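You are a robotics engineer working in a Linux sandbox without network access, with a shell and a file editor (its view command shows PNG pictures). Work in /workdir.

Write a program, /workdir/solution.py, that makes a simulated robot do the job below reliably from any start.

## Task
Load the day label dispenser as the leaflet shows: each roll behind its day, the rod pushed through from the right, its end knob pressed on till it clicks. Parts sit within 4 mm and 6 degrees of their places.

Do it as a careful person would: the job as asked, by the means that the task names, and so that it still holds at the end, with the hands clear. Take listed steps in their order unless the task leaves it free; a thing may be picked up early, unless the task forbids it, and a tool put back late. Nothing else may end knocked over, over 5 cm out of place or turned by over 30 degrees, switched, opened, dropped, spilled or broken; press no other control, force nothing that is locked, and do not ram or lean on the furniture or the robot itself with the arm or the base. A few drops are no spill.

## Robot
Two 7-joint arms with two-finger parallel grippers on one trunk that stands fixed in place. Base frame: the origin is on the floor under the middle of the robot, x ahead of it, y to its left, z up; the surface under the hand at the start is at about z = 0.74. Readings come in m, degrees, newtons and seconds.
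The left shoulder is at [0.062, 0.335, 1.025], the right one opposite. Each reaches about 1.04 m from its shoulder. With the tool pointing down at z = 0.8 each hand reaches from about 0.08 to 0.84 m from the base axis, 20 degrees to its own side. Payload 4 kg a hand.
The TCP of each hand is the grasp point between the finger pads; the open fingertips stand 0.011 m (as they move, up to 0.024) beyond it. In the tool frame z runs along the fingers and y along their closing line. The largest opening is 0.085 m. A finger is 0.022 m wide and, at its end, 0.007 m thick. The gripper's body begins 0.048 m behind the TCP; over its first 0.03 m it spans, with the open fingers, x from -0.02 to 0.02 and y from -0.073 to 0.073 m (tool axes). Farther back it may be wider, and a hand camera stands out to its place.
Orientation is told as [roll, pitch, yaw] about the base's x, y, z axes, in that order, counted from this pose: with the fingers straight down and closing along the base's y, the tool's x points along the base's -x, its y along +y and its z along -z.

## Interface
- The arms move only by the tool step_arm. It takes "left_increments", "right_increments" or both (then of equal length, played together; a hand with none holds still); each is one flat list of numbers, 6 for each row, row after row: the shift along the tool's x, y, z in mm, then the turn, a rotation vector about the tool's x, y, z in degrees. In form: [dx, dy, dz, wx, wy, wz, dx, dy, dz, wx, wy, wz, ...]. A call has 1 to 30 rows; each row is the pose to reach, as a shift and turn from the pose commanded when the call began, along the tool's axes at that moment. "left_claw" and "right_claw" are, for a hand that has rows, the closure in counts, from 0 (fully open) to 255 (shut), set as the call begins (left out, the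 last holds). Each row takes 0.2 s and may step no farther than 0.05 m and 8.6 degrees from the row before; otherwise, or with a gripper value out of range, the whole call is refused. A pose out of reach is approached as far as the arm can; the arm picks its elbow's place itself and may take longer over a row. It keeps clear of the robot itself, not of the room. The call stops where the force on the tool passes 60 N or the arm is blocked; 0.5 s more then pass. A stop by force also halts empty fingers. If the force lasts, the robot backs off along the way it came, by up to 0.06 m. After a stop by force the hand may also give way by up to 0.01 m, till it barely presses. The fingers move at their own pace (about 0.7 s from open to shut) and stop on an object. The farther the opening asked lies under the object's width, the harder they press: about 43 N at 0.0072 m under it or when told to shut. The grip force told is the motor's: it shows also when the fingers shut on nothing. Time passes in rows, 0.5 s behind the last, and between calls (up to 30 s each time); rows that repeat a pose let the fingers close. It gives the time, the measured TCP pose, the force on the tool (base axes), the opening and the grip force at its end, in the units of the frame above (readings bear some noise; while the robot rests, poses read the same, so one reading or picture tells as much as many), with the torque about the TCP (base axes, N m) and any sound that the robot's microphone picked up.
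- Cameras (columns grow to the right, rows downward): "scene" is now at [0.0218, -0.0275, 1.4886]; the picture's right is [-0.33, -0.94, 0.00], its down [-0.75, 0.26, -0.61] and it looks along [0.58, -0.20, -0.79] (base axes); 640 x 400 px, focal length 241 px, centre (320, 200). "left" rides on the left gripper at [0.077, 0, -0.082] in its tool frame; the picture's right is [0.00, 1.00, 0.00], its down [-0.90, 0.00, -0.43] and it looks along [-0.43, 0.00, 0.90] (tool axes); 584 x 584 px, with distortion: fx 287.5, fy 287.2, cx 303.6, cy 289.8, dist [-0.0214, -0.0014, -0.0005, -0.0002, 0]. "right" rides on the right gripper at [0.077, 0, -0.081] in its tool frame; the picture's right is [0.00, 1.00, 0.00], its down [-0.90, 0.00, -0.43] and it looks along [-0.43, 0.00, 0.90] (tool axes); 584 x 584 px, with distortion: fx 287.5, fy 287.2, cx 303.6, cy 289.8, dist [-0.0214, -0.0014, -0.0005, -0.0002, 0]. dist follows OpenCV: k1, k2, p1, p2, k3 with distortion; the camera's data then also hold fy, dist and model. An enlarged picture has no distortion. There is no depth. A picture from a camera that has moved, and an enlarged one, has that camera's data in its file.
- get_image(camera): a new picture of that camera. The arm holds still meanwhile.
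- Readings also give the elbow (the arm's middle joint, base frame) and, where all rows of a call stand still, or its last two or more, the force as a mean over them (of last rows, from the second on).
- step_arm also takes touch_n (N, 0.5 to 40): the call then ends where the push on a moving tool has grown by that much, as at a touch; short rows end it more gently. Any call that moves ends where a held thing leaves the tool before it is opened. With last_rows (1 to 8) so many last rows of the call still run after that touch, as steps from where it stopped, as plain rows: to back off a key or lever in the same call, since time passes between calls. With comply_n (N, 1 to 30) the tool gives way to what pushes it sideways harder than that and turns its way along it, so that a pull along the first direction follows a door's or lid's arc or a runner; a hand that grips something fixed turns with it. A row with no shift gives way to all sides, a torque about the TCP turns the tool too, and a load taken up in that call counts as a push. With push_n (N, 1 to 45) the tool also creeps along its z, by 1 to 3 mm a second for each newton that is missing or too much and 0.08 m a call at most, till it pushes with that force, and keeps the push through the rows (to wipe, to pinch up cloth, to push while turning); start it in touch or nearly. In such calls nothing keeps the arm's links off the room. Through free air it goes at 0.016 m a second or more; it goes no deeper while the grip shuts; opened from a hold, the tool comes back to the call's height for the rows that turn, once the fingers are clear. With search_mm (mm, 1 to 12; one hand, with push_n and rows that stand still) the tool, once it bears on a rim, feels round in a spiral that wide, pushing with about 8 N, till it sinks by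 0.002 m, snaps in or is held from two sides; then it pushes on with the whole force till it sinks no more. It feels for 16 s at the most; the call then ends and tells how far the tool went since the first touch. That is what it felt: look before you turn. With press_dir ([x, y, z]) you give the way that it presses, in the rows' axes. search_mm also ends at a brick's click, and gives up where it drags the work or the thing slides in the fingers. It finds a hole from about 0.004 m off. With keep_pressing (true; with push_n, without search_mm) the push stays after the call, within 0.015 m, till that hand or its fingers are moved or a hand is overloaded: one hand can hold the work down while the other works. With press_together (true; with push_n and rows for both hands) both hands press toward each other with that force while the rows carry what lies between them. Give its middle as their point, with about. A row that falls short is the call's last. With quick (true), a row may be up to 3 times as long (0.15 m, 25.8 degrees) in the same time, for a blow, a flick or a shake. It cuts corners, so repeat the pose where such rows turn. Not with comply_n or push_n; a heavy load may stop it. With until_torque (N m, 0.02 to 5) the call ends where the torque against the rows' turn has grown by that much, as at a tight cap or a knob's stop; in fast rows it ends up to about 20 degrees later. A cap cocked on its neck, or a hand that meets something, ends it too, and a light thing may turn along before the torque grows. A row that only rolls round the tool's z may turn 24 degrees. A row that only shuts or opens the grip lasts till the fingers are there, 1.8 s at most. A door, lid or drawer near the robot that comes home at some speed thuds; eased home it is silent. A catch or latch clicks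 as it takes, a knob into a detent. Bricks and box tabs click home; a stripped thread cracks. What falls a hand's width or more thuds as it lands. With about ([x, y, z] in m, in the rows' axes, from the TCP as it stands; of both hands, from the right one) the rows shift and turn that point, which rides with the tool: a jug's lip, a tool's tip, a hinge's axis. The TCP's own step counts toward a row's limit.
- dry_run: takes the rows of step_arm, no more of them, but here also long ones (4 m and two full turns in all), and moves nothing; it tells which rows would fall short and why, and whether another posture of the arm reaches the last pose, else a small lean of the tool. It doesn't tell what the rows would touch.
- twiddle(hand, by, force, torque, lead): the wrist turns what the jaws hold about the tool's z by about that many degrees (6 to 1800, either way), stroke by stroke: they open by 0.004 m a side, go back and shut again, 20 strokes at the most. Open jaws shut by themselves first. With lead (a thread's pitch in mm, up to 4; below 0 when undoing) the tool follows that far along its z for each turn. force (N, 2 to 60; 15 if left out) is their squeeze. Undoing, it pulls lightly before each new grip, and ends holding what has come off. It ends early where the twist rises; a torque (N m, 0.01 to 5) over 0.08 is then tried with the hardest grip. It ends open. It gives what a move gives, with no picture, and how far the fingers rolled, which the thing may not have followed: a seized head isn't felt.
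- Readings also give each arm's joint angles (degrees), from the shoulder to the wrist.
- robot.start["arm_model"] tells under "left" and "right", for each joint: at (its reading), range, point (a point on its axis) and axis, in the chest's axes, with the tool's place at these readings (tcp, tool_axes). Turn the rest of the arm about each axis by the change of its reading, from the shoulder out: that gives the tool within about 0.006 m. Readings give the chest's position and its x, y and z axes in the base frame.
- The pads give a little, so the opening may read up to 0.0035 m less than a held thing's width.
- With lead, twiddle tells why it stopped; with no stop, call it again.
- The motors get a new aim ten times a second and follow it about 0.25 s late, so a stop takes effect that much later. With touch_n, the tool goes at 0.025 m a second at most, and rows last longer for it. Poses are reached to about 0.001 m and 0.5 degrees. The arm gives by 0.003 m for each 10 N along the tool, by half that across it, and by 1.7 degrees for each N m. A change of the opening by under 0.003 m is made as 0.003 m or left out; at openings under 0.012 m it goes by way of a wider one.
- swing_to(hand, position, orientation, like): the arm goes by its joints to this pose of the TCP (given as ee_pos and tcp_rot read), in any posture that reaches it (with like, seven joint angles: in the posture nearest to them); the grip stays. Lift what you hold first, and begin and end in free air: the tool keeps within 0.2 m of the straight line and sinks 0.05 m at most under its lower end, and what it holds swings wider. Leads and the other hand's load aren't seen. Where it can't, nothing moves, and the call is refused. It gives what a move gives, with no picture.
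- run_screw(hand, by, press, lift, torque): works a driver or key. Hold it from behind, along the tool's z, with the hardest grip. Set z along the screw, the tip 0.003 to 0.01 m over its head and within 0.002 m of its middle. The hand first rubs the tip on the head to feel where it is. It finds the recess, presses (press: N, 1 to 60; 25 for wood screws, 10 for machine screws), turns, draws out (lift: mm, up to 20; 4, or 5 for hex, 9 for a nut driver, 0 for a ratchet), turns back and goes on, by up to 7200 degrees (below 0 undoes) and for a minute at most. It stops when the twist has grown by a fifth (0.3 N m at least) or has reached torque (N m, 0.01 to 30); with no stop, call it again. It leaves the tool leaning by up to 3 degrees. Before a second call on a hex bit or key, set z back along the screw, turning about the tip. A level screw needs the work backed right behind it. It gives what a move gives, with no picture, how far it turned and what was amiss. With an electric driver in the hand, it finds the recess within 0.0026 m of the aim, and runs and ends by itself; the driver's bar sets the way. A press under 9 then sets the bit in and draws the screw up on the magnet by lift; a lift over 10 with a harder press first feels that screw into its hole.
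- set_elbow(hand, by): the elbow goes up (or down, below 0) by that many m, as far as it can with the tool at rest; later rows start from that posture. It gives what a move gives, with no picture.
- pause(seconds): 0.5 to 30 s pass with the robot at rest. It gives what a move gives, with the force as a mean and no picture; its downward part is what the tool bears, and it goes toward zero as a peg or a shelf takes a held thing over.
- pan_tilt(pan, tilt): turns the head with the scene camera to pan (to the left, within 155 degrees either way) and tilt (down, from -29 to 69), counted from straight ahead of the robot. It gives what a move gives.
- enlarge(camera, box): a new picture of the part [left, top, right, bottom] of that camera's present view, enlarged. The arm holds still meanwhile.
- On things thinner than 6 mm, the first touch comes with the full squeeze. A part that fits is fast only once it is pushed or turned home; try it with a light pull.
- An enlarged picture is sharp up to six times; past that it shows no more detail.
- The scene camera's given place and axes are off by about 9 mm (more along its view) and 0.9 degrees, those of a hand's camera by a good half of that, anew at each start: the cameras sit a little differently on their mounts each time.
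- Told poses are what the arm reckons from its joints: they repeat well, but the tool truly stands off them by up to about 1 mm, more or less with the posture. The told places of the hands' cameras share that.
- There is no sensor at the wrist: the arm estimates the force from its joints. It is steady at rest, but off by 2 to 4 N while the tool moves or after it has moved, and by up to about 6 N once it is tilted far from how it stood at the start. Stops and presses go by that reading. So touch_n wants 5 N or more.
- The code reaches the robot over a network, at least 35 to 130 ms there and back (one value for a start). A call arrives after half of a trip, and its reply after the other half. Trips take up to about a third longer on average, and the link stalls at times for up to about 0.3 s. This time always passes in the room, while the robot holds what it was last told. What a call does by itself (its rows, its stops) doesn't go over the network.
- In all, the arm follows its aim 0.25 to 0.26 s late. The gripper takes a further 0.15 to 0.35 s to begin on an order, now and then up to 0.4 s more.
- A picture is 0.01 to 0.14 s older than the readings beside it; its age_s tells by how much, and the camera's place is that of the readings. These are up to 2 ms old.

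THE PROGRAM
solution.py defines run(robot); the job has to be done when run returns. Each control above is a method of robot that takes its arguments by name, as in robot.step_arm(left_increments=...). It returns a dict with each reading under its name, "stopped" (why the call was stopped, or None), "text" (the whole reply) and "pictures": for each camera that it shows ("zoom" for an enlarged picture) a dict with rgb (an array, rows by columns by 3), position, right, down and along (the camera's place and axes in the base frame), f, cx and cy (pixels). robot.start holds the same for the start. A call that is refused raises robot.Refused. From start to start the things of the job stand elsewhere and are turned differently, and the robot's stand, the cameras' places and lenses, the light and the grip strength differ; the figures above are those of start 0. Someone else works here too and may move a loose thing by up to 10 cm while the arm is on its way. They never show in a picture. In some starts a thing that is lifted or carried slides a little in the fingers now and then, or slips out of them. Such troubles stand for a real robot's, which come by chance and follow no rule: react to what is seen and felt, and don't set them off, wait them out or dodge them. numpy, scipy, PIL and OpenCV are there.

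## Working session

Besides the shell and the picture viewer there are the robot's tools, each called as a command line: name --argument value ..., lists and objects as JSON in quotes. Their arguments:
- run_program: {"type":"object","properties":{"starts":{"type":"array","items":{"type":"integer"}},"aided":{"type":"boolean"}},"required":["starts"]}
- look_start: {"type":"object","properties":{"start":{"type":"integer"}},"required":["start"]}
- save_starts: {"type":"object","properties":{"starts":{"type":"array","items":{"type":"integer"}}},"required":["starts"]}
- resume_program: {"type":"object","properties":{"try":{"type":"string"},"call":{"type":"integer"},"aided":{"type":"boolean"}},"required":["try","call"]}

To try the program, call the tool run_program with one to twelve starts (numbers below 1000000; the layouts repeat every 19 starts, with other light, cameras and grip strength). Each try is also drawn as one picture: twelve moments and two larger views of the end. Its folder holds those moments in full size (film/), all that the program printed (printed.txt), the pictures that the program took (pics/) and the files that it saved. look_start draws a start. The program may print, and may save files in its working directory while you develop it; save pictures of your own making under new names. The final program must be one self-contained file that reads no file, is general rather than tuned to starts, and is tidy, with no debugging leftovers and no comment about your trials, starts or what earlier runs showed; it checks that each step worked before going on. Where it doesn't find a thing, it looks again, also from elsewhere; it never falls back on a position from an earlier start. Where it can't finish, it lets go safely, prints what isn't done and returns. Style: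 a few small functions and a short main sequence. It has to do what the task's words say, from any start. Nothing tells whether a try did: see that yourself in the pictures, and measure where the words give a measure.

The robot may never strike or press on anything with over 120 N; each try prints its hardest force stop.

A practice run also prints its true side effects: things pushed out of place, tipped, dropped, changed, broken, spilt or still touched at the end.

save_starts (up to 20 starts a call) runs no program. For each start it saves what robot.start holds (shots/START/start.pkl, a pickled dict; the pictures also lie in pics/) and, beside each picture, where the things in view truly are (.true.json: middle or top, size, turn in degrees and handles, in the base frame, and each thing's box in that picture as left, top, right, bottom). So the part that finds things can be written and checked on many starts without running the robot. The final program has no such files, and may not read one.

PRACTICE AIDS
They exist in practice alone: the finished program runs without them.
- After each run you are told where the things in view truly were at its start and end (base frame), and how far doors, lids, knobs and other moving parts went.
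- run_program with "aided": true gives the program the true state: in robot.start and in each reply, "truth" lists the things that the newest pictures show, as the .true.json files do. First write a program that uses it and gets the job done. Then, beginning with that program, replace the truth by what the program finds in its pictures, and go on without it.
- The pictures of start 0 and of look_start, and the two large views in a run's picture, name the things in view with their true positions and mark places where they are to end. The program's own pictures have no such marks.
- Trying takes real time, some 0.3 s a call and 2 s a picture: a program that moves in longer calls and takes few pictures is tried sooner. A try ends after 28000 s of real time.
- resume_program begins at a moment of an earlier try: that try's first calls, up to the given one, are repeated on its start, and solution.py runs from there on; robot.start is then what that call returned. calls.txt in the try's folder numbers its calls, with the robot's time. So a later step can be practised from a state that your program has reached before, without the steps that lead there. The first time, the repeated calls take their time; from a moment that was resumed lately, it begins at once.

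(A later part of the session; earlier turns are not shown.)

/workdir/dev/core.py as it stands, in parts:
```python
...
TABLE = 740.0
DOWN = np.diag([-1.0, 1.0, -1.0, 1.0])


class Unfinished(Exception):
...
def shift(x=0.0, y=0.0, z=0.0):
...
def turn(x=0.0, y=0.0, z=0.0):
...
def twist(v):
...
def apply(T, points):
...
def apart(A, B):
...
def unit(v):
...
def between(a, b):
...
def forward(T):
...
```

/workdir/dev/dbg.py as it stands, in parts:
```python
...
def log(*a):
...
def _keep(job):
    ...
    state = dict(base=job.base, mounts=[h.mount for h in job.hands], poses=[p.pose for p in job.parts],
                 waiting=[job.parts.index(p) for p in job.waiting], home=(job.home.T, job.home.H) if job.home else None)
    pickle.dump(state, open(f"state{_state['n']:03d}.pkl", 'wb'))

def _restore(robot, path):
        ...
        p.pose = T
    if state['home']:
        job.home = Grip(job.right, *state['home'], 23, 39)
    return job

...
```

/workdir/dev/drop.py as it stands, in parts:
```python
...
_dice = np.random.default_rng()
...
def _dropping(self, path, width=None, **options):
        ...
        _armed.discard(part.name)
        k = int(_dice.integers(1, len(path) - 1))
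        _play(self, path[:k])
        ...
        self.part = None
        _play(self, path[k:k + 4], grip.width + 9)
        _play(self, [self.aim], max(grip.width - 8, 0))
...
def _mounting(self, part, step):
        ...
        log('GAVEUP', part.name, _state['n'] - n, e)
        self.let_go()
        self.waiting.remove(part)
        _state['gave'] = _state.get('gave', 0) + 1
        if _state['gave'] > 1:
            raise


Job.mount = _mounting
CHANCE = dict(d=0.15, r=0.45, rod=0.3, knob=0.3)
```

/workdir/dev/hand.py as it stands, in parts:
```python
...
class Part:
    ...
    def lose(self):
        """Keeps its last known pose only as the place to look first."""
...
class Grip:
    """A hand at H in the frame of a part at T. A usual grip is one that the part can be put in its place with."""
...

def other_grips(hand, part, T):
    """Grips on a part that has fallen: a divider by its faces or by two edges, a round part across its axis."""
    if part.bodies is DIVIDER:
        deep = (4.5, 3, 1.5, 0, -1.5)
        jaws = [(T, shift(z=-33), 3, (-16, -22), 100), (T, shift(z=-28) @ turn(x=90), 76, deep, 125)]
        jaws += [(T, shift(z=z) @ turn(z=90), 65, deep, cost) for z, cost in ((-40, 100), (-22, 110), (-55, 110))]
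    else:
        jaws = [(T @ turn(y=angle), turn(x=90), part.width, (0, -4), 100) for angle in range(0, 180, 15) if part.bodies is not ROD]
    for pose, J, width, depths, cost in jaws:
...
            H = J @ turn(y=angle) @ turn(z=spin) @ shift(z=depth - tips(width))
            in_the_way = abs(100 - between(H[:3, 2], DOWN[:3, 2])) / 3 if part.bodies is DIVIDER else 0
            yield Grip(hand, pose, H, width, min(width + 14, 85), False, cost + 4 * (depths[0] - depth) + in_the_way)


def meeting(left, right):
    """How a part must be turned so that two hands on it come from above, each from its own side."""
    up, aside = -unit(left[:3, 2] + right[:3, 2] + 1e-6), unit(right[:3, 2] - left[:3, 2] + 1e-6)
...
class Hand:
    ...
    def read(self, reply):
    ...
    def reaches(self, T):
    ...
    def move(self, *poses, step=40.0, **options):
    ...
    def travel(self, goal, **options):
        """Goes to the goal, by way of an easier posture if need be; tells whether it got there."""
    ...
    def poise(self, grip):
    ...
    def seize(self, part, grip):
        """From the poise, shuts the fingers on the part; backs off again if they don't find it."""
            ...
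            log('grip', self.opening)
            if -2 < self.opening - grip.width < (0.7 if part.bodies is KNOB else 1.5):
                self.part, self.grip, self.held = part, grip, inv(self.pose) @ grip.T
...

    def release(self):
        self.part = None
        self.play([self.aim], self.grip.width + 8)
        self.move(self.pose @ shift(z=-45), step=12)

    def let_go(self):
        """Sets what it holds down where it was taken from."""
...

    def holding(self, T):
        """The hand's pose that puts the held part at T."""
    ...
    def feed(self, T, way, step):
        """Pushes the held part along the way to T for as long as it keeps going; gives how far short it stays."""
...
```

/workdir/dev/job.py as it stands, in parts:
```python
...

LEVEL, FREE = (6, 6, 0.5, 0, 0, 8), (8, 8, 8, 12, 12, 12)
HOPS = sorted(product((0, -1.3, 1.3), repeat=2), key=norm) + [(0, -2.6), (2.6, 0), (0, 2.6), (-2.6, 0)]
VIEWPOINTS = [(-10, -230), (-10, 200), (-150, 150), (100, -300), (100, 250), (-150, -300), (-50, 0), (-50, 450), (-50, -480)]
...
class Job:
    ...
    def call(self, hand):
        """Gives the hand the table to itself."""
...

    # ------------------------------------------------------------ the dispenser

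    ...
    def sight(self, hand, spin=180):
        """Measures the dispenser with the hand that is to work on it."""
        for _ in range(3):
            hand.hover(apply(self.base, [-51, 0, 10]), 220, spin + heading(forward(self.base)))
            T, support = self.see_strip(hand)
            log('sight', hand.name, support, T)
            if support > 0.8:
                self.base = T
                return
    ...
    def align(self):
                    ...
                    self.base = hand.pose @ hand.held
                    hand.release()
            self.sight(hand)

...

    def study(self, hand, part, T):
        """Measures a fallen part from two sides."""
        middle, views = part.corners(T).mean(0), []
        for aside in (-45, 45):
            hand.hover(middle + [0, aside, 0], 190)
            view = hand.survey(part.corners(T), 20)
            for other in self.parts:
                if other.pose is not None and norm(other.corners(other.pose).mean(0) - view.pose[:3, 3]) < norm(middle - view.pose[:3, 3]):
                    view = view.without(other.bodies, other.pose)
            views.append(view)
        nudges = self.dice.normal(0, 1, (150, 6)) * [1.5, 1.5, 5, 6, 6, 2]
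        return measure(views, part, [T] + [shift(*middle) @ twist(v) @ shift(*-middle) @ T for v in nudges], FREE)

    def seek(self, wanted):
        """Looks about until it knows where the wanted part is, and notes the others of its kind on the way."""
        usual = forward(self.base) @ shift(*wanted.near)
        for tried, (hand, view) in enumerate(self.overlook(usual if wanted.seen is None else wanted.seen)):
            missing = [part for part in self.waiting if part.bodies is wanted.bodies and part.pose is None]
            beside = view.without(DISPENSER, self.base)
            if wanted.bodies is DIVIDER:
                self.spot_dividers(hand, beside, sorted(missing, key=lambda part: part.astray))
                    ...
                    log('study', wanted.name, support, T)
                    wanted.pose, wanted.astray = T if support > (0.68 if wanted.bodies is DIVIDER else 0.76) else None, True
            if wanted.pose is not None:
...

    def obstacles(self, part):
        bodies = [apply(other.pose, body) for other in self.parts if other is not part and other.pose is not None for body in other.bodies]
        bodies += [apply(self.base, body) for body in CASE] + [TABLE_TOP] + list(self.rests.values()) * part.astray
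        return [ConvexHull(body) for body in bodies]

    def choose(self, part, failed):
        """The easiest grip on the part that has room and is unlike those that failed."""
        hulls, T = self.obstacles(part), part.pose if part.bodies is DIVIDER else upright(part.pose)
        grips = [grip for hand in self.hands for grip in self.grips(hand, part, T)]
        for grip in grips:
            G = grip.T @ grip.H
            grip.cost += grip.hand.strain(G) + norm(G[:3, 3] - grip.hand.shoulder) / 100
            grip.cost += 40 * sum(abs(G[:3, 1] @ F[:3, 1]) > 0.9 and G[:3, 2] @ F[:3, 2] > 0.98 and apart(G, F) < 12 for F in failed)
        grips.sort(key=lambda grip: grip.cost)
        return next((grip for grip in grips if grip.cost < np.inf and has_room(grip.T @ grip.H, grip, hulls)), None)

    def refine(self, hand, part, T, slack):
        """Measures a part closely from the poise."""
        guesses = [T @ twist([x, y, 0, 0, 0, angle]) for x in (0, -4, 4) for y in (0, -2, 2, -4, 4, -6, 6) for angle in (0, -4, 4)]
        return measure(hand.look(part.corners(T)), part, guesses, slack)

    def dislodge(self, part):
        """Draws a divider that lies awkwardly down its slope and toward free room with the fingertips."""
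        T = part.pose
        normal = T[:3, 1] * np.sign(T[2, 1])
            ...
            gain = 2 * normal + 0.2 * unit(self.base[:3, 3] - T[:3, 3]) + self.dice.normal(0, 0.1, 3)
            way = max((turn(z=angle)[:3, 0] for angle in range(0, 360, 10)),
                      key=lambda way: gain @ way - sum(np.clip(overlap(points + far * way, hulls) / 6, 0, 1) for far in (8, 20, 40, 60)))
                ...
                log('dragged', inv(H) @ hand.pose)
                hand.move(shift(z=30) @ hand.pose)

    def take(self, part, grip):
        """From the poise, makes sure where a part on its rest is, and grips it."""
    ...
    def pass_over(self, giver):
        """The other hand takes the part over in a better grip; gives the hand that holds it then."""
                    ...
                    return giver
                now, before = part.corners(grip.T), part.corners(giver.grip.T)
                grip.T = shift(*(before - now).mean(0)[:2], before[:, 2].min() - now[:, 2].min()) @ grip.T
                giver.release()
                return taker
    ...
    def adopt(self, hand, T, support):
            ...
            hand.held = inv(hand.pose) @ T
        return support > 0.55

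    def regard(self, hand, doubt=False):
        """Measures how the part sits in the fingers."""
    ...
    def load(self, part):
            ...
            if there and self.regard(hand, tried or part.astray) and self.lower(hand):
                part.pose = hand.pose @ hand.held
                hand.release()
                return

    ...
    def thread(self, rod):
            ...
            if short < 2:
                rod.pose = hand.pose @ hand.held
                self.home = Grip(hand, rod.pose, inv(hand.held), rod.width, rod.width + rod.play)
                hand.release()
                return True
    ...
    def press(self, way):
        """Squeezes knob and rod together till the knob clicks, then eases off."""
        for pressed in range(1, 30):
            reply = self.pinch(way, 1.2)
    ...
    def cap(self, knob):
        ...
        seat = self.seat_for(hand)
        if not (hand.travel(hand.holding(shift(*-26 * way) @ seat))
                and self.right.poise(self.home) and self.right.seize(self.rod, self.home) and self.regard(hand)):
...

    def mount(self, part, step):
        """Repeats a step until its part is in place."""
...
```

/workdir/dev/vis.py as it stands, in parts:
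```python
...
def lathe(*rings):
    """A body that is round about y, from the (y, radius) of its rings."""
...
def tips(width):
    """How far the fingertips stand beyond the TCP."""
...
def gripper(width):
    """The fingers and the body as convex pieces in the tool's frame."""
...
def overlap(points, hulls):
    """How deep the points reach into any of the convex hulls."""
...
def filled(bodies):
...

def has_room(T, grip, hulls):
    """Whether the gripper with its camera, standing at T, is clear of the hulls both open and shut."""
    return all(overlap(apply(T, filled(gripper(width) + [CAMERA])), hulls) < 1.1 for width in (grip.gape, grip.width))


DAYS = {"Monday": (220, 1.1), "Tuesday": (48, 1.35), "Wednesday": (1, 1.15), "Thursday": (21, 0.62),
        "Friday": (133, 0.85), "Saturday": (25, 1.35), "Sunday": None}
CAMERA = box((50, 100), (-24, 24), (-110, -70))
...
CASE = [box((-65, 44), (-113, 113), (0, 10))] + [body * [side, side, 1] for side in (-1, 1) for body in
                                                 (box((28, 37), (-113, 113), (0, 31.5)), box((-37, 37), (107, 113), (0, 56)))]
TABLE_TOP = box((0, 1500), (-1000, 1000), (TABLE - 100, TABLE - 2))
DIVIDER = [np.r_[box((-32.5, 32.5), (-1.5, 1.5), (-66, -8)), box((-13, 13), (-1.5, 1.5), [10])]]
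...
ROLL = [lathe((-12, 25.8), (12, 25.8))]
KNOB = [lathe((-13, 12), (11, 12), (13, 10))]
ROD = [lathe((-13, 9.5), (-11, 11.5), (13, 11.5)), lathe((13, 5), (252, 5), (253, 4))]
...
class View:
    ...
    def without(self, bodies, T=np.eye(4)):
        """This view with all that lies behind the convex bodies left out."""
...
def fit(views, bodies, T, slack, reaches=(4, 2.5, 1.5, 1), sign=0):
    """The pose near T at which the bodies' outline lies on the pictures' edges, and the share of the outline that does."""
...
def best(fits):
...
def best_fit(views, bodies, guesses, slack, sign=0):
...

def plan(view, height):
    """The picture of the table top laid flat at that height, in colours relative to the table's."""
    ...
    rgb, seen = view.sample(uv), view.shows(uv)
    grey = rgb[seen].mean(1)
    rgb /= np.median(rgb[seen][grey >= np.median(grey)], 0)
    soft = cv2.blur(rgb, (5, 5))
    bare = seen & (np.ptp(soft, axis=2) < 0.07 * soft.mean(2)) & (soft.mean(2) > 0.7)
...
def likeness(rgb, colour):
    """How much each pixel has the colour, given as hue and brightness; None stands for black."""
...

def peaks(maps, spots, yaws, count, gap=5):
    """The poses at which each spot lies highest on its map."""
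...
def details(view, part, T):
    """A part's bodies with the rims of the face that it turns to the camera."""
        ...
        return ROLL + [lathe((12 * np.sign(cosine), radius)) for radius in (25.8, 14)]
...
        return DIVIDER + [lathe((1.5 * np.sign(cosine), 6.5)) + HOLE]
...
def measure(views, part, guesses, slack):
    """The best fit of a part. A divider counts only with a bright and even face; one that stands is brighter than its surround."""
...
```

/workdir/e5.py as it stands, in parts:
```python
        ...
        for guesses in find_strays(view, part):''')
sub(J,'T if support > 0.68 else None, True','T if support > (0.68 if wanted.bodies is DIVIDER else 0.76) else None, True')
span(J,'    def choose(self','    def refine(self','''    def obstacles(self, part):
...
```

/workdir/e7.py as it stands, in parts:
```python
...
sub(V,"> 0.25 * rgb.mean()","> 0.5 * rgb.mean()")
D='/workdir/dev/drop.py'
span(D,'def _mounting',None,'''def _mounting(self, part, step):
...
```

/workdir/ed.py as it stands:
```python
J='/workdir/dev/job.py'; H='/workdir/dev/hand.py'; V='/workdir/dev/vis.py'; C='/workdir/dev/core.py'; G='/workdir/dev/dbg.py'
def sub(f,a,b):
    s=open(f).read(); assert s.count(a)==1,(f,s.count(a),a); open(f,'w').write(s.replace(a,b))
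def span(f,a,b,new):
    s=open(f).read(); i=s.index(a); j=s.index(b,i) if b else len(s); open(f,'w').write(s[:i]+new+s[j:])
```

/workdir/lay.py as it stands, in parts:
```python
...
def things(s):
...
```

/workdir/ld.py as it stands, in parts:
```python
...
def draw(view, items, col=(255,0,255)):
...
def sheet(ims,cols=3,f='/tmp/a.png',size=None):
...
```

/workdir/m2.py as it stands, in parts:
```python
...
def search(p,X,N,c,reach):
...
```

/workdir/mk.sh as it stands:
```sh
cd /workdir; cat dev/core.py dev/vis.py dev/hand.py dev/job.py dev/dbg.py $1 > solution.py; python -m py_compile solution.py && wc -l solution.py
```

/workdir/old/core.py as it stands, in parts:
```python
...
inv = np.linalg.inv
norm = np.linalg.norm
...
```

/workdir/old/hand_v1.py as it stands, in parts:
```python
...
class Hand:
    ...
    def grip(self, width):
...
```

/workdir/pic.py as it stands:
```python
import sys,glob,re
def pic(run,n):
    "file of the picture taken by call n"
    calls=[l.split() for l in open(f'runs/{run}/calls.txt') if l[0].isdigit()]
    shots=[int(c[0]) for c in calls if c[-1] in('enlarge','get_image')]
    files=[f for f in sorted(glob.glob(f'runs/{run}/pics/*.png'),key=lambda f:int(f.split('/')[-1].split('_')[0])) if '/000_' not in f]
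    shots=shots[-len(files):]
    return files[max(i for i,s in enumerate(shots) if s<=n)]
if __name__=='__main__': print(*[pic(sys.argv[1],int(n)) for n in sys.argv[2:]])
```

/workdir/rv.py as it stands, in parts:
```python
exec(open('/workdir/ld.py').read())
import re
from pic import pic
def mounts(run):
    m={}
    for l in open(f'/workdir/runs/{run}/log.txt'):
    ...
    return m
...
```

```bash
cd /workdir; python ev.py 028; S=spot,reach,dividers,hover,held,lower,doubt,MOUNTED,SOUND; echo; python lg.py 028_start11 0 2000 $S | awk '/DROP|STOP/{p=1} p' | head -50 | cut -c1-100
```

```text
028_start10 Mond@204+51 **Tuesday@254..411 nopick Frid@463+39 **Saturday@502..560 other
028_start11 **d4@144..269 nopick **d5@-..804 unseen
028_start6 d2@100+53 d5@193+54 Tues@288+50 Sund@419+51 rod@471+38
028_start8 real@270 real@348 Satu@-387+48
028_start9 Thur@264+39 Frid@303+62 real@1326 **knob@430..1414 other

144 DROP d 4 10 14 [580 93 909 0 -0.1 -13]
146 check d 4 0.44 [-8 -3 21 1.4 0 -0.3]
154 study d 4 0.86 [598 179 772 12 121 122]
154 choose d 4 True [left 65 128] [598 179 772 12 121 122]
158 grip 57.6
162 drag [1.1 -0.7 7 -0.1 0 0.1] [0.6 -0.8 0]
163 dragged [28 31 13 0.8 -0.9 -0.1]
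172 study d 4 0.75 [608 166 764 -87 20 13]
172 choose d 4 True [left 65 152] [608 166 764 -87 20 13]
178 drag [0.1 -0.3 -6 -0.1 -0.2 -0.4] [1.0 -0.2 0]
179 dragged [42 9 0.5 -0.2 -1.1 -0.3]
191 study d 4 0.86 [633 160 764 -89 16 20]
191 choose d 4 True [left 65 150] [633 160 764 -89 16 20]
197 drag [-0.4 0.1 -6 0 -0.4 0.2] [1.0 0 0]
198 dragged [40 1.4 0 0.1 -1.6 0]
207 study d 4 0.82 [657 158 765 -17 -112 -111]
207 choose d 4 True [left 76 136] [657 158 765 -17 -112 -111]
208 unwind left [19 55 0.4 59 1.1 65 -26] [1.1 1.1 -6 0.5 0.5 -0.3]
211 choose d 4 True [left 76 147] [657 158 765 -17 -112 -111]
212 unwind left [16 68 -2.0 32 -1.4 91 -23] [0.3 -1.7 -6 0.5 0.7 -0.3]
216 choose d 4 True [left 76 148] [657 158 765 -17 -112 -111]
217 unwind left [26 47 6 79 4 43 -31] [2.7 -2.1 -6 0.4 0.6 -0.4]
226 drag [1.9 -0.3 -4 -0.5 0.1 0.1] [1.0 -0.2 0]
227 dragged [43 9 0.7 -0.3 -1.1 -0.2]
236 study d 4 0.87 [680 154 765 -13 -111 -107]
236 choose d 4 True [left 76 136] [680 154 765 -13 -111 -107]
237 unwind left [19 60 1.6 49 -0.6 72 -29] [0.9 0.9 -5 0.5 0.3 0.1]
245 drag [1.1 0.2 -6 -0.3 -0.1 0.2] [0.9 0.5 0]
246 dragged [37 -18 -4 0.1 -1.0 0.4]
260 study d 4 0.84 [704 166 765 -6 -109 -105]
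260 choose d 4 True [left 76 137] [704 166 765 -6 -109 -105]
261 unwind left [18 62 4 42 -1.8 75 -33] [0.7 1.3 -5 0.2 0.4 0]
264 choose d 4 True [left 76 149] [704 166 765 -6 -109 -105]
265 unwind left [25 53 9 65 3 52 -39] [2.9 -1.8 -6 0.3 0.7 -0.2]
269 GAVEUP d 4 136 the d 4 can't be picked up
269 choose d 5 False [right 3 11] [487 -231 814 0 0 -26]
270 unwind left [-17 10 3 110 -1.2 60 21] [1.8 -4 9 -0.6 -0.3 0.2]
276 seek D 1.00 [709 172 737 -0.6 2.1 18]
283 grip 2.9
285 unwind right [32 75 -18 1.7 20 101 -24] [-67 55 -46 -0.4 0.1 9]
293 unwind right [33 73 1.4 1.1 -0.6 103 -20] [-74 52 -65 0.1 -0.4 4]
298 TRUE d 5 off [-0.6 1.0 -4] at [498 -150 950] -90.0 3 2.9
303 unwind right [38 74 -0.1 3 0.1 96 -20] [-70 -22 -49 2.5 3 -0.1]
309 TRUE d 5 off [-0.5 1.1 -8] at [663 56 893] -77.0 1 2.9
310 unwind right [33 72 2.6 2.3 -1.6 103 -19] [-74 51 -66 0 -0.2 4]
320 unwind right [38 74 1.8 2.3 -1.9 97 -20] [-68 -22 -50 2.7 4 -0.3]
332 check d 5 0.13 [-3 4 9 -0.9 0 1.4]
335 choose d 5 False [left 3 11] [487 -231 814 0 0 -26]
343 grip 2.9
397 TRUE d 5 off [-5 -3 1.3] at [720 127 827] -73.0 1 2.9
```

```bash
cd /workdir; for f in runs/02[0-8]*/log.txt; do r=$(dirname $f); grep "left the tool" $f | while read n rest; do g=$(awk -v n=$n '$1<n && $2=="grip"{g=$1} END{print g}' $f); p=$(awk -v n=$n '$1<n && $2=="reach"{g=$3 $4} END{print g}' $f | cut -c1-9); t0=$(awk -v g=$g '$1==g{print $2}' $r/calls.txt); t1=$(awk -v g=$n '$1==g{print $2}' $r/calls.txt); echo "$r $n $p calls+$((n-g)) dt=$(python -c "print(round($t1-$t0,1))") $(grep "^$n TRUE" $f | cut -d' ' -f5- | cut -c1-70)"; done; done
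```

```text
runs/020_start7 105 divider3 calls+2 dt=3.8 off [15.2 89.9 -91.1] at [639.0 236.0 788.0] -111.0 0 0.00
runs/020_start7 163 divider4 calls+2 dt=2.9 off [5.4 -94.7 -95.7] at [609.0 -236.0 786.0] -79.0 0 0.00
runs/025_start7 63 divider1 calls+2 dt=3.3 off [-27.4 -77.3 -135.3] at [591.0 40.0 745.0] -111.0 84 0.00
runs/028_start8 270 Wednesday calls+2 dt=2.2 off [0.42 1.41 -95.2] at [545.0 264.0 773.0] 176.0 90 39.2
runs/028_start8 348 Saturdayr calls+2 dt=5.5 off [-69.3 42.3 -115.4] at [604.0 -5.0 752.0] -43.0 180 40.3
runs/028_start9 1326 rod[0.34 calls+383 dt=380.0 [77.7 -43.8 -133.1] at [521.0 35.0 777.0] -15.0 88 13.6
```

```bash
cd /workdir; S=spot,dividers,hover,lower,doubt,MOUNTED,SOUND; python lg.py 028_start10 254 330 $S | cut -c1-100;python lg.py 028_start10 500 530 $S | cut -c1-100; grep sight runs/028_start10/log.txt | tail -4; echo; python lg.py 028_start9 428 560 $S | cut -c1-100
```

```text
254 DROP Tuesday 2 8 [478 -23 868 0 0.1 9]
256 check Tuesday 0.83 [-1.8 -0.1 0 4 0 1.7]
263 study Tuesday 0.98 [529 16 766 -139 9 105]
263 choose Tuesday True [right 51 156] [529 16 766 -139 9 105]
266 reach Tuesday [1.1 0.1 -36 -1.0 -0.2 -0.1]
275 study Tuesday 0.53 [528 14 758 16 170 9]
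283 study Tuesday 0.95 [529 16 765 168 -12 58]
283 choose Tuesday True [right 51 201] [529 16 765 168 -12 58]
286 reach Tuesday [0.1 -0.1 -36 -1.1 -0.3 -0.3]
295 study Tuesday 0.78 [529 15 766 -0.9 -16 -8]
295 choose Tuesday True [right 51 178] [529 15 766 -0.9 -16 -8]
299 reach Tuesday [2.4 -1.2 -29 -0.2 -0.3 -0.3]
308 study Tuesday 0.80 [529 15 766 5 74 -6]
308 choose Tuesday True [right 51 218] [529 15 766 5 74 -6]
312 reach Tuesday [2.0 -1.1 -32 -0.3 -0.5 -0.7]
320 study Tuesday 0.94 [528 16 765 176 -12 31]
320 choose Tuesday True [right 51 242] [528 16 765 176 -12 31]
323 reach Tuesday [2.4 -0.6 -36 -0.6 -0.1 -0.3]
502 DROP Saturday 13 26 [539 26 868 0.2 0.1 -90]
504 check Saturday 0.86 [-0.2 -0.5 0 -0.5 0 -0.5]
517 study Saturday 0.76 [560 88 767 -97 97 46]
517 choose Saturday True [left 51 6] [560 88 767 -97 97 46]
522 seek D 0.32 [595 15 741 -0.8 -0.5 56]
524 seek D 0.33 [600 36 747 0.1 0.1 57]
526 seek D 0.35 [578 19 735 0.8 0.2 78]
528 seek D 0.30 [503 127 742 -0.1 0.1 92]
530 seek D 0.33 [517 18 735 0.5 -0.4 79]
493 sight left 0.99 [614.3 30.1 740.8 0.00 0.00 1.6]
520 sight left 0.75 [614.4 30.2 741.0 0.00 0.00 1.6]
536 sight left 0.73 [614.3 30.3 740.8 0.00 0.00 1.6]
546 sight left 0.73 [614.2 30.2 740.8 0.00 0.00 1.6]

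430 DROP knob 2 6 [589 399 855 0 -0.1 -1.9]
437 study knob 0.76 [552 315 755 -30 -45 8]
450 study knob 0.73 [552 313 753 -57 78 -141]
457 study knob 0.68 [552 316 750 65 -29 -29]
469 study knob 0.78 [552 315 754 -23 67 -21]
469 choose knob True [left 24 35] [552 315 754 -23 67 -21]
474 reach knob [0 0.7 0.5 0.2 0 0.1]
475 grip 24.0
480 reach rod [0 0.7 0.7 0 -0.1 -0.1]
481 grip 22.4
482 held knob 0.99 24.0 [-0.3 -3 -10 13 0 -0.4]
483 TRUE knob off [0.8 6 8] at [558 328 786] -156.0 73 24.0
484 touch [0 0] -0.18
508 TRUE knob off [0.9 12 8] at [555 309 785] -143.0 60 23.5
513 press 29 False
514 TRUE rod off [-0.7 -5 0.1] at [544 162 778] 177.0 90 22.4
516 touch [0 -1.3] -0.18
545 press 29 False
546 TRUE rod off [0.3 -6 -0.3] at [545 160 778] 175.0 90 22.4
548 touch [0 1.3] -0.18
```

```bash
cd /workdir; cat > t.py <<'EOF'
exec(open('rv.py').read())
def logged(run,n,key):
    for l in open(f'runs/{run}/log.txt'):
        if l.startswith(f'{n} {key}'): return twist(np.array(re.findall(r'\[([^\[\]]*)\]',l)[-1].split(),float))
ims=[]
for run,n,h,b in (('028_start10',263,'right',ROLL),('028_start10',517,'left',ROLL),('028_start9',469,'left',KNOB)):
    T=logged(run,n,'study'); ims.append(draw(view(run,n,h),[(b,T)])); print(T[:3,1])
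for run,n,h in (('028_start10',520,'left'),('028_start9',467,'left'),('028_start9',482,'left')): ims.append(draw(view(run,n,h),[]))
sheet(ims,3,size=400)
EOF
python t.py; grep "^469 " runs/028_start9/truth.txt | grep -o "('end knob[^)]*)"
```

```text
[-0.1 -1.  -0. ]
[-1.  0. -0.]
[ 0.1  0.9 -0.5]
('end knob', [0.551, 0.314, 0.752], 171.0, 90)
```

View /tmp/a.png

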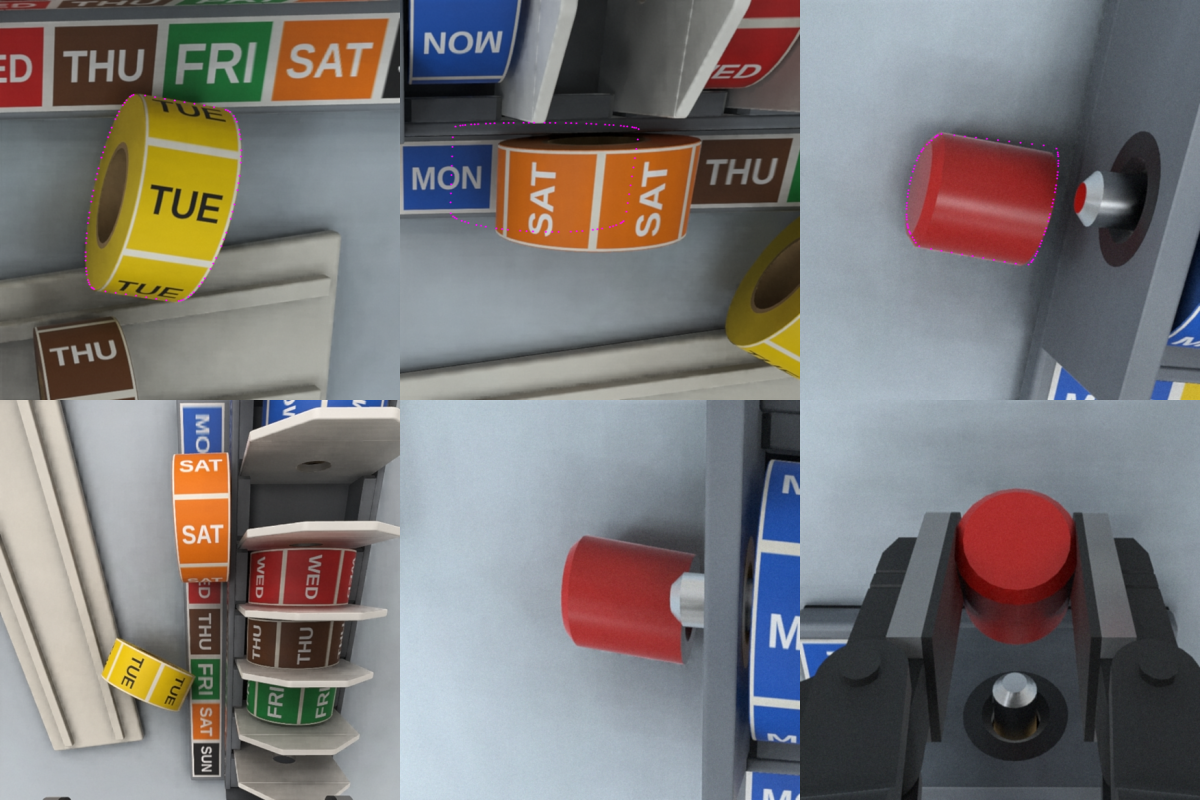

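```bash
cd /workdir; cat > e8.py <<'EOF'
from ed import *
span(V,'def has_room(','DAYS =','''def has_room(T, grip, hulls):
    """Whether the gripper with its camera is clear of the hulls on its way to T, and when it shuts there."""
    ways = [(grip.width, 0)] + [(grip.gape, back) for back in (0, 15, 30, 50)]
    return all(overlap(apply(T @ shift(z=-back), filled(gripper(width) + [CAMERA])), hulls) < 1.1 for width, back in ways)


''')
sub(V,'''    if part.bodies is DIVIDER and abs(cosine) > 0.4:''','''    if part.bodies is KNOB and abs(cosine) > 0.2:
        return KNOB + ([lathe((11, 12)), lathe((13, 10))] if cosine > 0 else [lathe((-13, 12)), lathe((-13, 5.3))])
    if part.bodies is DIVIDER and abs(cosine) > 0.4:''')
span(H,'def other_grips','def meeting','''def other_grips(hand, part, T):
    """Grips on a part that has fallen: a divider by its faces or two edges, a round part across its axis or by its ends."""
    if part.bodies is DIVIDER:
        deep = {6: 0, 4.5: 1, 3: 3, 1.5: 30, 0: 60, -1.5: 90}
        jaws = [(T, shift(z=-33), 3, {-16: 0, -22: 24}, 100), (T, shift(z=-28) @ turn(x=90), 76, deep, 125)]
        jaws += [(T, shift(z=z) @ turn(z=90), 65, deep, cost) for z, cost in ((-40, 100), (-22, 110), (-55, 110))]
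    else:
        jaws = [(T @ turn(y=angle), turn(x=90), part.width, {4: 0, 0: 5, -4: 20}, 100) for angle in range(0, 180, 15)]
        jaws += [(T, np.eye(4), np.ptp(part.bodies[0][:, 1]), {5: 0, -3: 10}, 125)]
    for pose, J, width, depths, cost in jaws * (part.bodies is not ROD):
        for angle, spin, depth in product(range(0, 360, 6), (0, 180), depths):
            H = J @ turn(y=angle) @ turn(z=spin) @ shift(z=depth - tips(width))
            in_the_way = abs(100 - between(H[:3, 2], DOWN[:3, 2])) / 3 if part.bodies is DIVIDER else 0
            yield Grip(hand, pose, H, width, min(width + 14, 85), False, cost + depths[depth] + in_the_way)


''')
span(H,'    def let_go(self)','    def holding(','')
sub(H,'(0.7 if part.bodies is KNOB else 1.5)','(0.7 if part.bodies is KNOB and grip.usual else 1.5)')
span(J,'    def let_go(self)','    # ------------------------------------------------------------ the dispenser','''    def obstacles(self, part):
        bodies = [apply(other.pose, body) for other in self.parts if other is not part and other.pose is not None for body in other.bodies]
        bodies += [apply(self.base, body) for body in CASE] + list(self.rests.values()) * part.astray
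        return [ConvexHull(body) for body in [TABLE_TOP] + bodies]

    def clearing(self, hand):
        """The hand's pose that sets its part on the table where there is most room among the things."""
        corners, hulls = np.concatenate(list(self.rests.values())), self.obstacles(hand.part)[1:]
        spots = [shift(*self.dice.choice(corners, 3).mean(0)[:2], TABLE + 10) @ turn(z=180) @ DOWN for _ in range(300)]
        T = min(spots, key=lambda T: overlap(T[None, :3, 3], hulls) + 999 * (not hand.reaches(shift(z=40) @ T)))
        return shift(z=max(TABLE - hand.part.corners(T @ hand.held)[:, 2].min(), tips(hand.grip.width) - 10)) @ T

    def let_go(self):
        """Empties both hands. A loose part goes back on its rest, or onto the table if it has been off that before."""
        for hand in sorted(self.hands, key=lambda hand: hand.part in self.waiting):
            with suppress(Slipped):
                if hand.part in self.waiting:
                    goal = self.clearing(self.call(hand)) if hand.part.astray and hand.part is not self.rod else hand.grip.T @ hand.grip.H
                    if hand.travel(shift(z=40) @ goal):
                        hand.move(goal, step=5, touch_n=7)
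                if hand.part:
                    hand.release()

''')
span(J,'''    def obstacles(self, part):
        bodies = [apply(other.pose, body) for other in self.parts if other is not part and other.pose is not None for body in other.bodies]
        bodies += [apply(self.base, body) for body in CASE] + [TABLE_TOP]''','    def choose(self','')
sub(H,'''    def release(self):
        self.part = None
''','''    def release(self):
        self.part.pose, self.part = self.pose @ self.held, None
''')
sub(J,'''                part.pose = hand.pose @ hand.held
                hand.release()
''','''                hand.release()
''')
span(J,'''                now, before = part''','''                giver.release()''','')
sub(J,'''                rod.pose = hand.pose @ hand.held
                self.home = Grip(hand, rod.pose, inv(hand.held), rod.width, rod.width + rod.play)
''','''                self.home = inv(self.base @ rod.seat) @ hand.pose
''')
sub(J,'            if support > 0.8:\n','            if support > (0.55 if apart(T, self.base) < 2 else 0.8):\n')
span(J,'    def study(self','    def seek(self','''    def study(self, hand, part, T):
        """Measures a fallen part from two sides; it lies flat on the table unless the pictures speak against that."""
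        middle, views = part.corners(T).mean(0), []
        ray = unit(middle - hand.pose[:3, 3])
        for aside in (-45, 45):
            hand.hover(middle + [0, aside, 0], 190)
            view = hand.survey(part.corners(T), 20)
            for other in self.parts:
                if other.pose is not None and norm(other.corners(other.pose).mean(0) - view.pose[:3, 3]) < norm(middle - view.pose[:3, 3]):
                    view = view.without(other.bodies, other.pose)
            views.append(view)
        fits = []
        for spread, end in product((0.4, 1, 2), (0, 180) if part is self.knob else [0]):
            nudges = self.dice.normal(0, spread, (100, 7)) * [1.5, 1.5, 1.5, 6, 6, 4, 8]
            guesses = [shift(*middle + v[6] * ray) @ twist(v) @ shift(*-middle) @ T @ turn(z=end) for v in nudges]
            fits.append(measure(views, part, guesses, FREE))
            T = best(fits)[0]
        return best(fits)

''')
sub(J,'"""Measures a fallen part from two sides; it lies flat on the table unless the pictures speak against that."""','"""Measures a fallen part from two sides."""')
sub(J,'''            way = max((turn(z=angle)[:3, 0] for angle in range(0, 360, 10)),''','''            inside = (np.abs(apply(inv(self.base), points.mean(0))[:2]) < (30, 107)).all()
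            way = max(((self.base @ turn(z=angle))[:3, 1] for angle in range(0, 360, 180 if inside else 10)),''')
sub(J,'''                hand.move(shift(z=30) @ hand.pose)
''','''                hand.move(shift(z=30) @ hand.pose)
                self.sight(hand)
''')
sub(J,'''                    for _ in range(3):
                        hand = hand if hand.grip.usual else self.pass_over(hand)
''','''                    for _ in range(3 if part.bodies is DIVIDER or grip.width == part.width and abs(grip.H[1, 1]) < 0.5 else 0):
                        hand = hand if hand.grip.usual else self.pass_over(hand)
''')
sub(J,'''                    self.let_go()
                failed.append(grip.T @ grip.H)
            self.dislodge(part)
            part.lose()
''','''                    self.let_go()
                    part.lose()
                    continue
                failed.append(grip.T @ grip.H)
            self.dislodge(part)
            part.lose()
''')
sub(J,'for pressed in range(1, 30):','for pressed in range(1, 19):')
span(J,'''        if not (hand.travel(hand.holding(shift(*-26 * way)''','''    def mount(''','''        home = Grip(self.right, self.base @ self.rod.seat, self.home, self.rod.width, self.rod.width + self.rod.play)
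        if not (hand.travel(hand.holding(shift(*-26 * way) @ seat)) and self.right.poise(home) and self.right.seize(self.rod, home)):
            return False
        for x, z in HOPS * self.regard(hand):
            aim = shift(*self.base[:3, :3] @ [x, 0, z]) @ seat
            hand.move(hand.holding(shift(*-18 * way) @ aim), step=5)
            short = hand.feed(aim, way, 1.5)
            log('touch', (x, z), short)
            if short < 4:
                if self.press(way):
                    hand.release()
                    return True
                break
        hand.move(hand.holding(shift(*-26 * way) @ seat), step=5)
        return False

''')
sub(J,'        return support > 0.55\n','        return bool(support > 0.55)\n')
sub(G,"home=(job.home.T, job.home.H) if job.home else None)","home=job.home, rests=[job.rests.get(p) for p in job.parts])")
sub(G,"""    if state['home']:
        job.home = Grip(job.right, *state['home'], 23, 39)
""","""    job.home, job.rests = state['home'], {p: r for p, r in zip(job.parts, state['rests']) if r is not None}
""")
EOF
python e8.py; sh mk.sh dev/drop.py; cat > t.py <<'EOF'
exec(open('rv.py').read())
exec(open('dev/hand.py').read()); exec(open('dev/job.py').read())
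import time
def logged(run,n,key):
    for l in open(f'runs/{run}/log.txt'):
        if l.startswith(f'{n} {key}'): return twist(np.array(re.findall(r'\[([^\[\]]*)\]',l)[-1].split(),float))
def lastspot(run,n):
    c=[]
    for l in open(f'runs/{run}/log.txt'):
        w=l.split()
        if w[1]=='spot' and n-12<int(w[0])<n: c.append((float(re.search(r' (\d\.\d\d) \[',l)[1]),twist(np.array(re.findall(r'\[([^\[\]]*)\]',l)[-1].split(),float))))
    return max(c,key=lambda x:x[0])[1]
class Fake:
    def __init__(s,views,T): s.views=list(views); s.pose=shift(T[0,3],T[1,3],1100)
    def hover(s,*a): pass
    def survey(s,*a): return s.views.pop(0)
job=Job.__new__(Job); job.dice=np.random.default_rng(0); job.parts=[]
job.knob=Part('knob',KNOB,None,None,24,11); roll=Part('r',ROLL,None,None,51,11)
ims=[]
for run,n,h,p in (('028_start10',275,'right',roll),('028_start10',517,'left',roll),('028_start9',469,'left',job.knob),('028_start9',437,'left',job.knob),('028_start9',450,'left',job.knob),('028_start9',457,'left',job.knob)):
    T=lastspot(run,n); vs=[view(run,n-2,h),view(run,n,h)]; t=time.time()
    T,s=job.study(Fake(vs,T),p,T); print(n,round(s,2),T[:3,3],T[:3,1].round(2),round(time.time()-t,1))
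    ims.append(draw(vs[1],[(details(vs[1],p,T),T)]))
sheet(ims,3,size=400)
EOF
python t.py
```

```text
1397 solution.py
275 0.53 [529.2  10.2 747. ] [ 0.1  0.9 -0.3] 4.0
517 1.0 [526.    1.4 777.3] [-0.4 -0.9  0.2] 1.1
469 0.8 [549.9 305.7 743. ] [0.1 1.  0.1] 9.2
437 0.75 [552.1 315.3 754.5] [ 0.1  0.8 -0.5] 9.6
450 0.74 [552.1 309.9 761.5] [-0.2 -0.5 -0.8] 7.9
457 0.75 [551.2 313.9 750.8] [-0.2 -0.7 -0.7] 9.9
```

View /tmp/a.png

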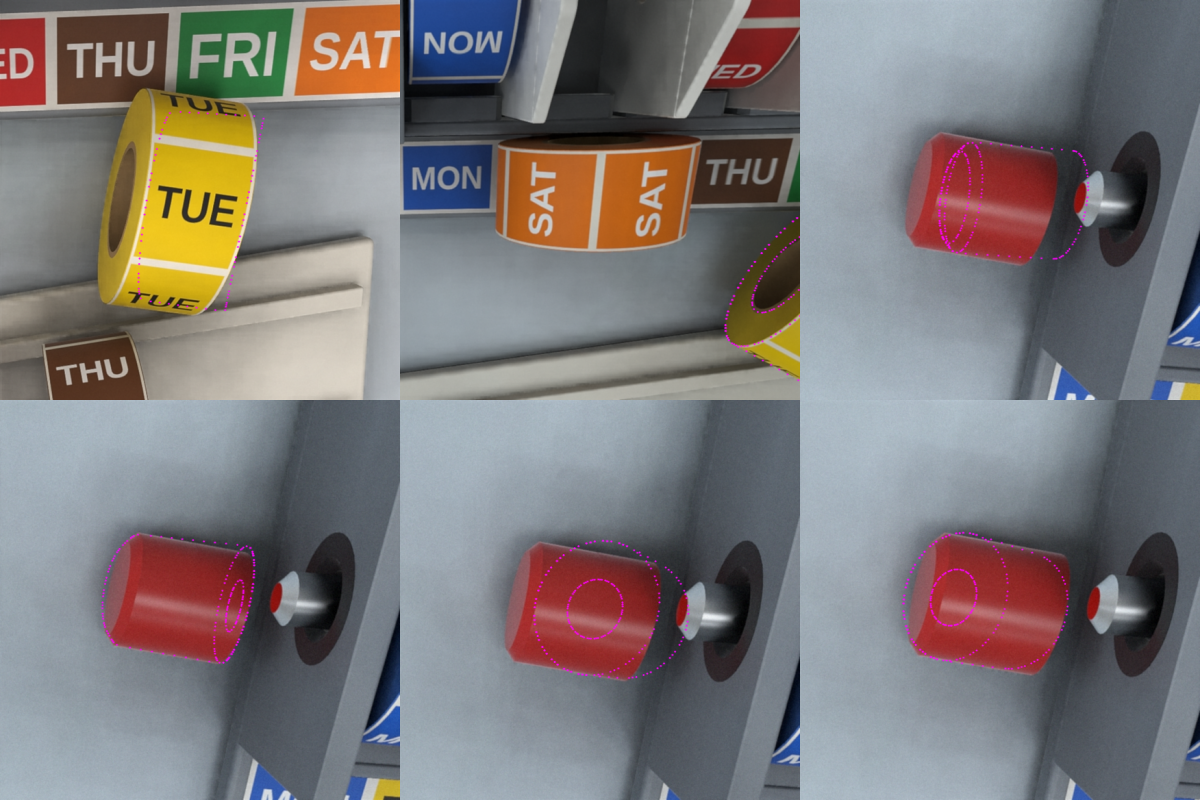

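```bash
cd /workdir; cat > e9.py <<'EOF'
from ed import *
sub(V,'''    grey = rgb[seen].mean(1)
    rgb /= np.median(rgb[seen][grey >= np.median(grey)], 0)
''','''    rgb /= white(rgb[seen])
''')
sub(V,'''def plan(view''','''def white(pixels):
    grey = pixels.mean(1)
    return np.median(pixels[grey >= np.median(grey)], 0)


def plan(view''')
sub(V,'''def peaks(maps''','''def tinted(view, colour):
    """The view with each pixel as bright as it is like the colour, and with print filled in."""
    like = likeness(view.rgb / white(view.rgb[view.free > 0]), colour)
    view = copy(view)
    view.rgb = np.dstack([200 * cv2.morphologyEx(np.minimum(like, 0.4), cv2.MORPH_CLOSE, np.ones((15, 15)))] * 3)
    return view


def peaks(maps''')
span(J,'''        fits = []
        for spread''','''    def seek(self''','''        return measure_fallen(views, part, T, ray)

''')
open(V,'a').write('''

def measure_fallen(views, part, T, ray):
    """Searches widely round a pose that was seen along the ray. A round part is found by its colour first."""
    dice, fits, middle = np.random.default_rng(0), [], part.corners(T).mean(0)
    tints = part.bodies is not DIVIDER and [tinted(view, part.colour) for view in views]
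    for spread in (0.4, 1, 2, 3, 1):
        nudges = dice.normal(0, spread, (100, 7)) * [1, 1, 1, 8, 8, 6, 6]
        guesses = [shift(*middle + v[6] * ray) @ twist(v) @ shift(*-middle) @ T for v in nudges]
        fits.append(best_fit(tints, part.bodies, guesses, FREE, -1) if tints else measure(views, part, guesses, FREE))
        T = best(fits)[0]
        middle = part.corners(T).mean(0)
        if best(fits)[1] > 0.9:
            break
    if tints:
        log('tint', best(fits)[1])
        return best(fit(views, details(views[0], part, G), G, (1, 1, 1, 3, 3, 3), (1.5, 1)) for G in (T, T @ turn(z=180)))[0], best(fits)[1]
    return best(fits)
''')
sub(J,'LEVEL, FREE = (6, 6, 0.5, 0, 0, 8), (8, 8, 8, 12, 12, 12)\n','')
sub(C,'''DOWN = np.diag([-1.0, 1.0, -1.0, 1.0])
''','''DOWN = np.diag([-1.0, 1.0, -1.0, 1.0])
LEVEL, FREE = (6, 6, 0.5, 0, 0, 8), (8, 8, 8, 12, 12, 12)
''')
EOF
python e9.py; sed -i "s/^import time/import time; log=lambda *a:None/; s/if w\[1\]=='spot' and n-12<int(w\[0\])<n:/if w[1]=='spot' and n-12<int(w[0])<n and not (n==517 and '[52' in l):/; s/ims.append(draw(vs\[1\],/ims.append(draw(tinted(vs[1],p.colour) if n==437 or n==275 else vs[1],/; s/    T=lastspot(run,n);/    p.colour=DAYS['Tuesday' if n==275 else 'Saturday' if n==517 else 'Wednesday']; T=lastspot(run,n);/" t.py; python t.py
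```

```text
275 0.89 [532.3  24.  764.7] [0.1 1.  0. ] 4.6
517 0.52 [531.    8.1 787.9] [-0.3 -0.7  0.7] 2.5
469 0.65 [551.7 314.4 754.2] [-0.1 -0.8  0.5] 5.1
437 0.64 [551.9 314.6 754.9] [-0.1 -0.9  0.5] 4.8
450 0.65 [551.6 315.3 751.7] [0.2 1.  0. ] 4.6
457 0.65 [551.6 315.1 751.9] [0.2 1.  0. ] 5.2
```

View /tmp/a.png

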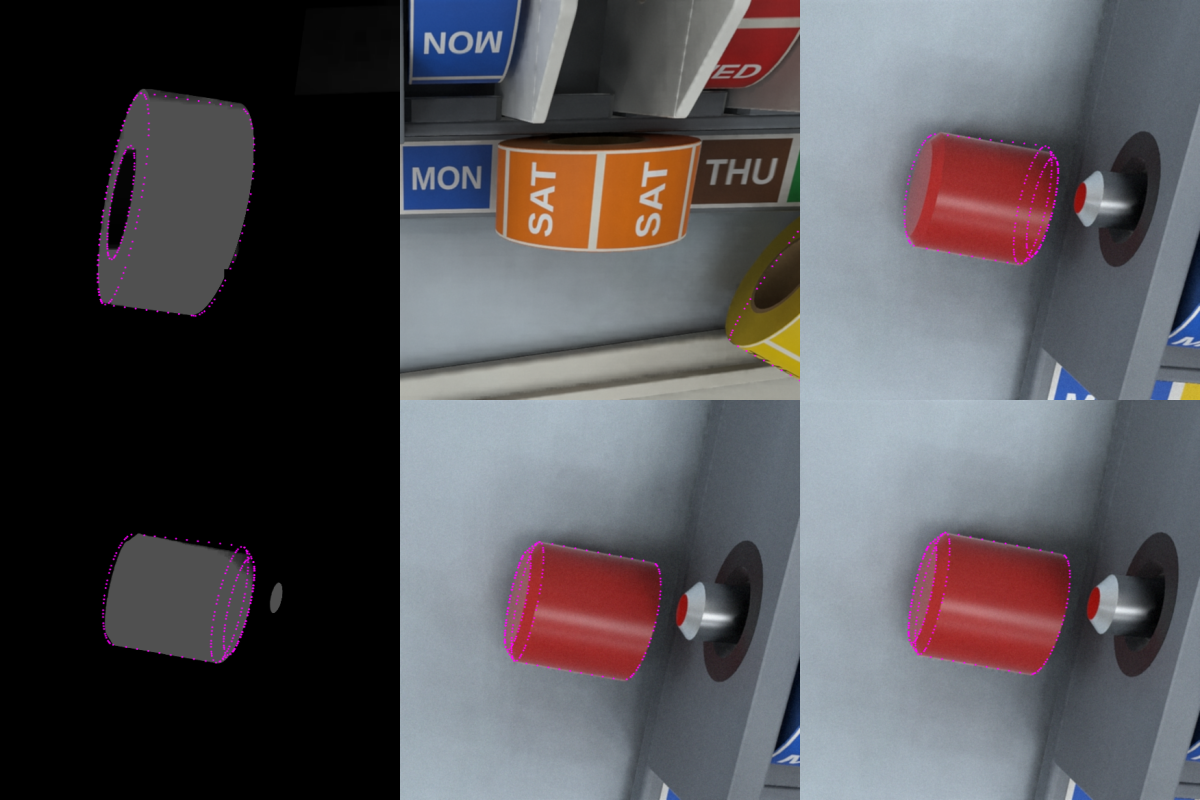

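```bash
cd /workdir; cat > e10.py <<'EOF'
from ed import *
span(V,'def measure_fallen',None,'''def measure_tinted(views, part, guesses):
    """Fits a round part to its colour first, then to the pictures' edges with either end forward."""
    T, share = best_fit([tinted(view, part.colour) for view in views], part.bodies, guesses, FREE, -1)
    T, support = best(fit(views, details(views[0], part, G), G, (1, 1, 1, 3, 3, 3), (1.5, 1)) for G in (T, T @ turn(z=180)))
    return T, (share + support) / 2


def measure_fallen(views, part, T, ray):
    """Searches ever more widely round a pose that was seen along the ray."""
    dice, fits = np.random.default_rng(0), []
    for spread in (0.4, 1, 2, 3, 4, 1):
        middle = part.corners(T).mean(0)
        nudges = dice.normal(0, spread, (100, 7)) * [1, 1, 1, 8, 8, 6, 6]
        guesses = [shift(*middle + v[6] * ray) @ twist(v) @ shift(*-middle) @ T for v in nudges]
        guesses = [shift(z=max(TABLE - part.corners(G)[:, 2].min(), 0)) @ G for G in guesses]
        fits.append(measure(views, part, guesses, FREE) if part.bodies is DIVIDER else measure_tinted(views, part, guesses))
        T, support = best(fits)
        if support > 0.9:
            break
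    return T, support
''')
sub(J,'T if support > (0.68 if wanted.bodies is DIVIDER else 0.76) else None','T if support > 0.68 else None')
EOF
python e10.py; sed -i "s/T=lastspot(run,n);/T=lastspot(run,n) if n!=517 else logged(run,n,'study');/" t.py; python t.py;  sh mk.sh dev/drop.py
```

```text
275 0.82 [532.2  24.  764.7] [0.1 1.  0. ] 6.2
517 0.67 [557.9  75.7 777.8] [ 1.   0.  -0.1] 6.9
469 0.79 [551.6 315.2 751.9] [0.2 1.  0. ] 6.4
437 0.71 [551.6 313.8 752.7] [-0.1 -0.9  0.5] 6.6
450 0.8 [551.6 315.3 751.8] [0.2 1.  0. ] 6.6
457 0.79 [551.5 315.1 751.8] [ 0.2  1.  -0. ] 6.8
1425 solution.py
```

```bash
cd /workdir; cat > e11.py <<'EOF'
from ed import *
sub(J,"norm(other.corners(other.pose).mean(0) - view.pose[:3, 3]) < norm(middle - view.pose[:3, 3]):","other.corners(other.pose)[:, 2].max() > middle[2] + 10:")
D='/workdir/dev/drop.py'
sub(D,"k = int(_dice.integers(1, len(path) - 1))","k = min(int(_dice.integers(1, 19)), len(path))")
sub(D,"path[k:k + 4], grip","path[k:k + 4] or [self.aim], grip")
sub(D,"dict(d=0.15, r=0.45, rod=0.3, knob=0.3)","dict(d=0.3, r=0.3, rod=0.3, knob=0.2)")
EOF
python e11.py; sh mk.sh dev/drop.py
```

```text
1425 solution.py
```

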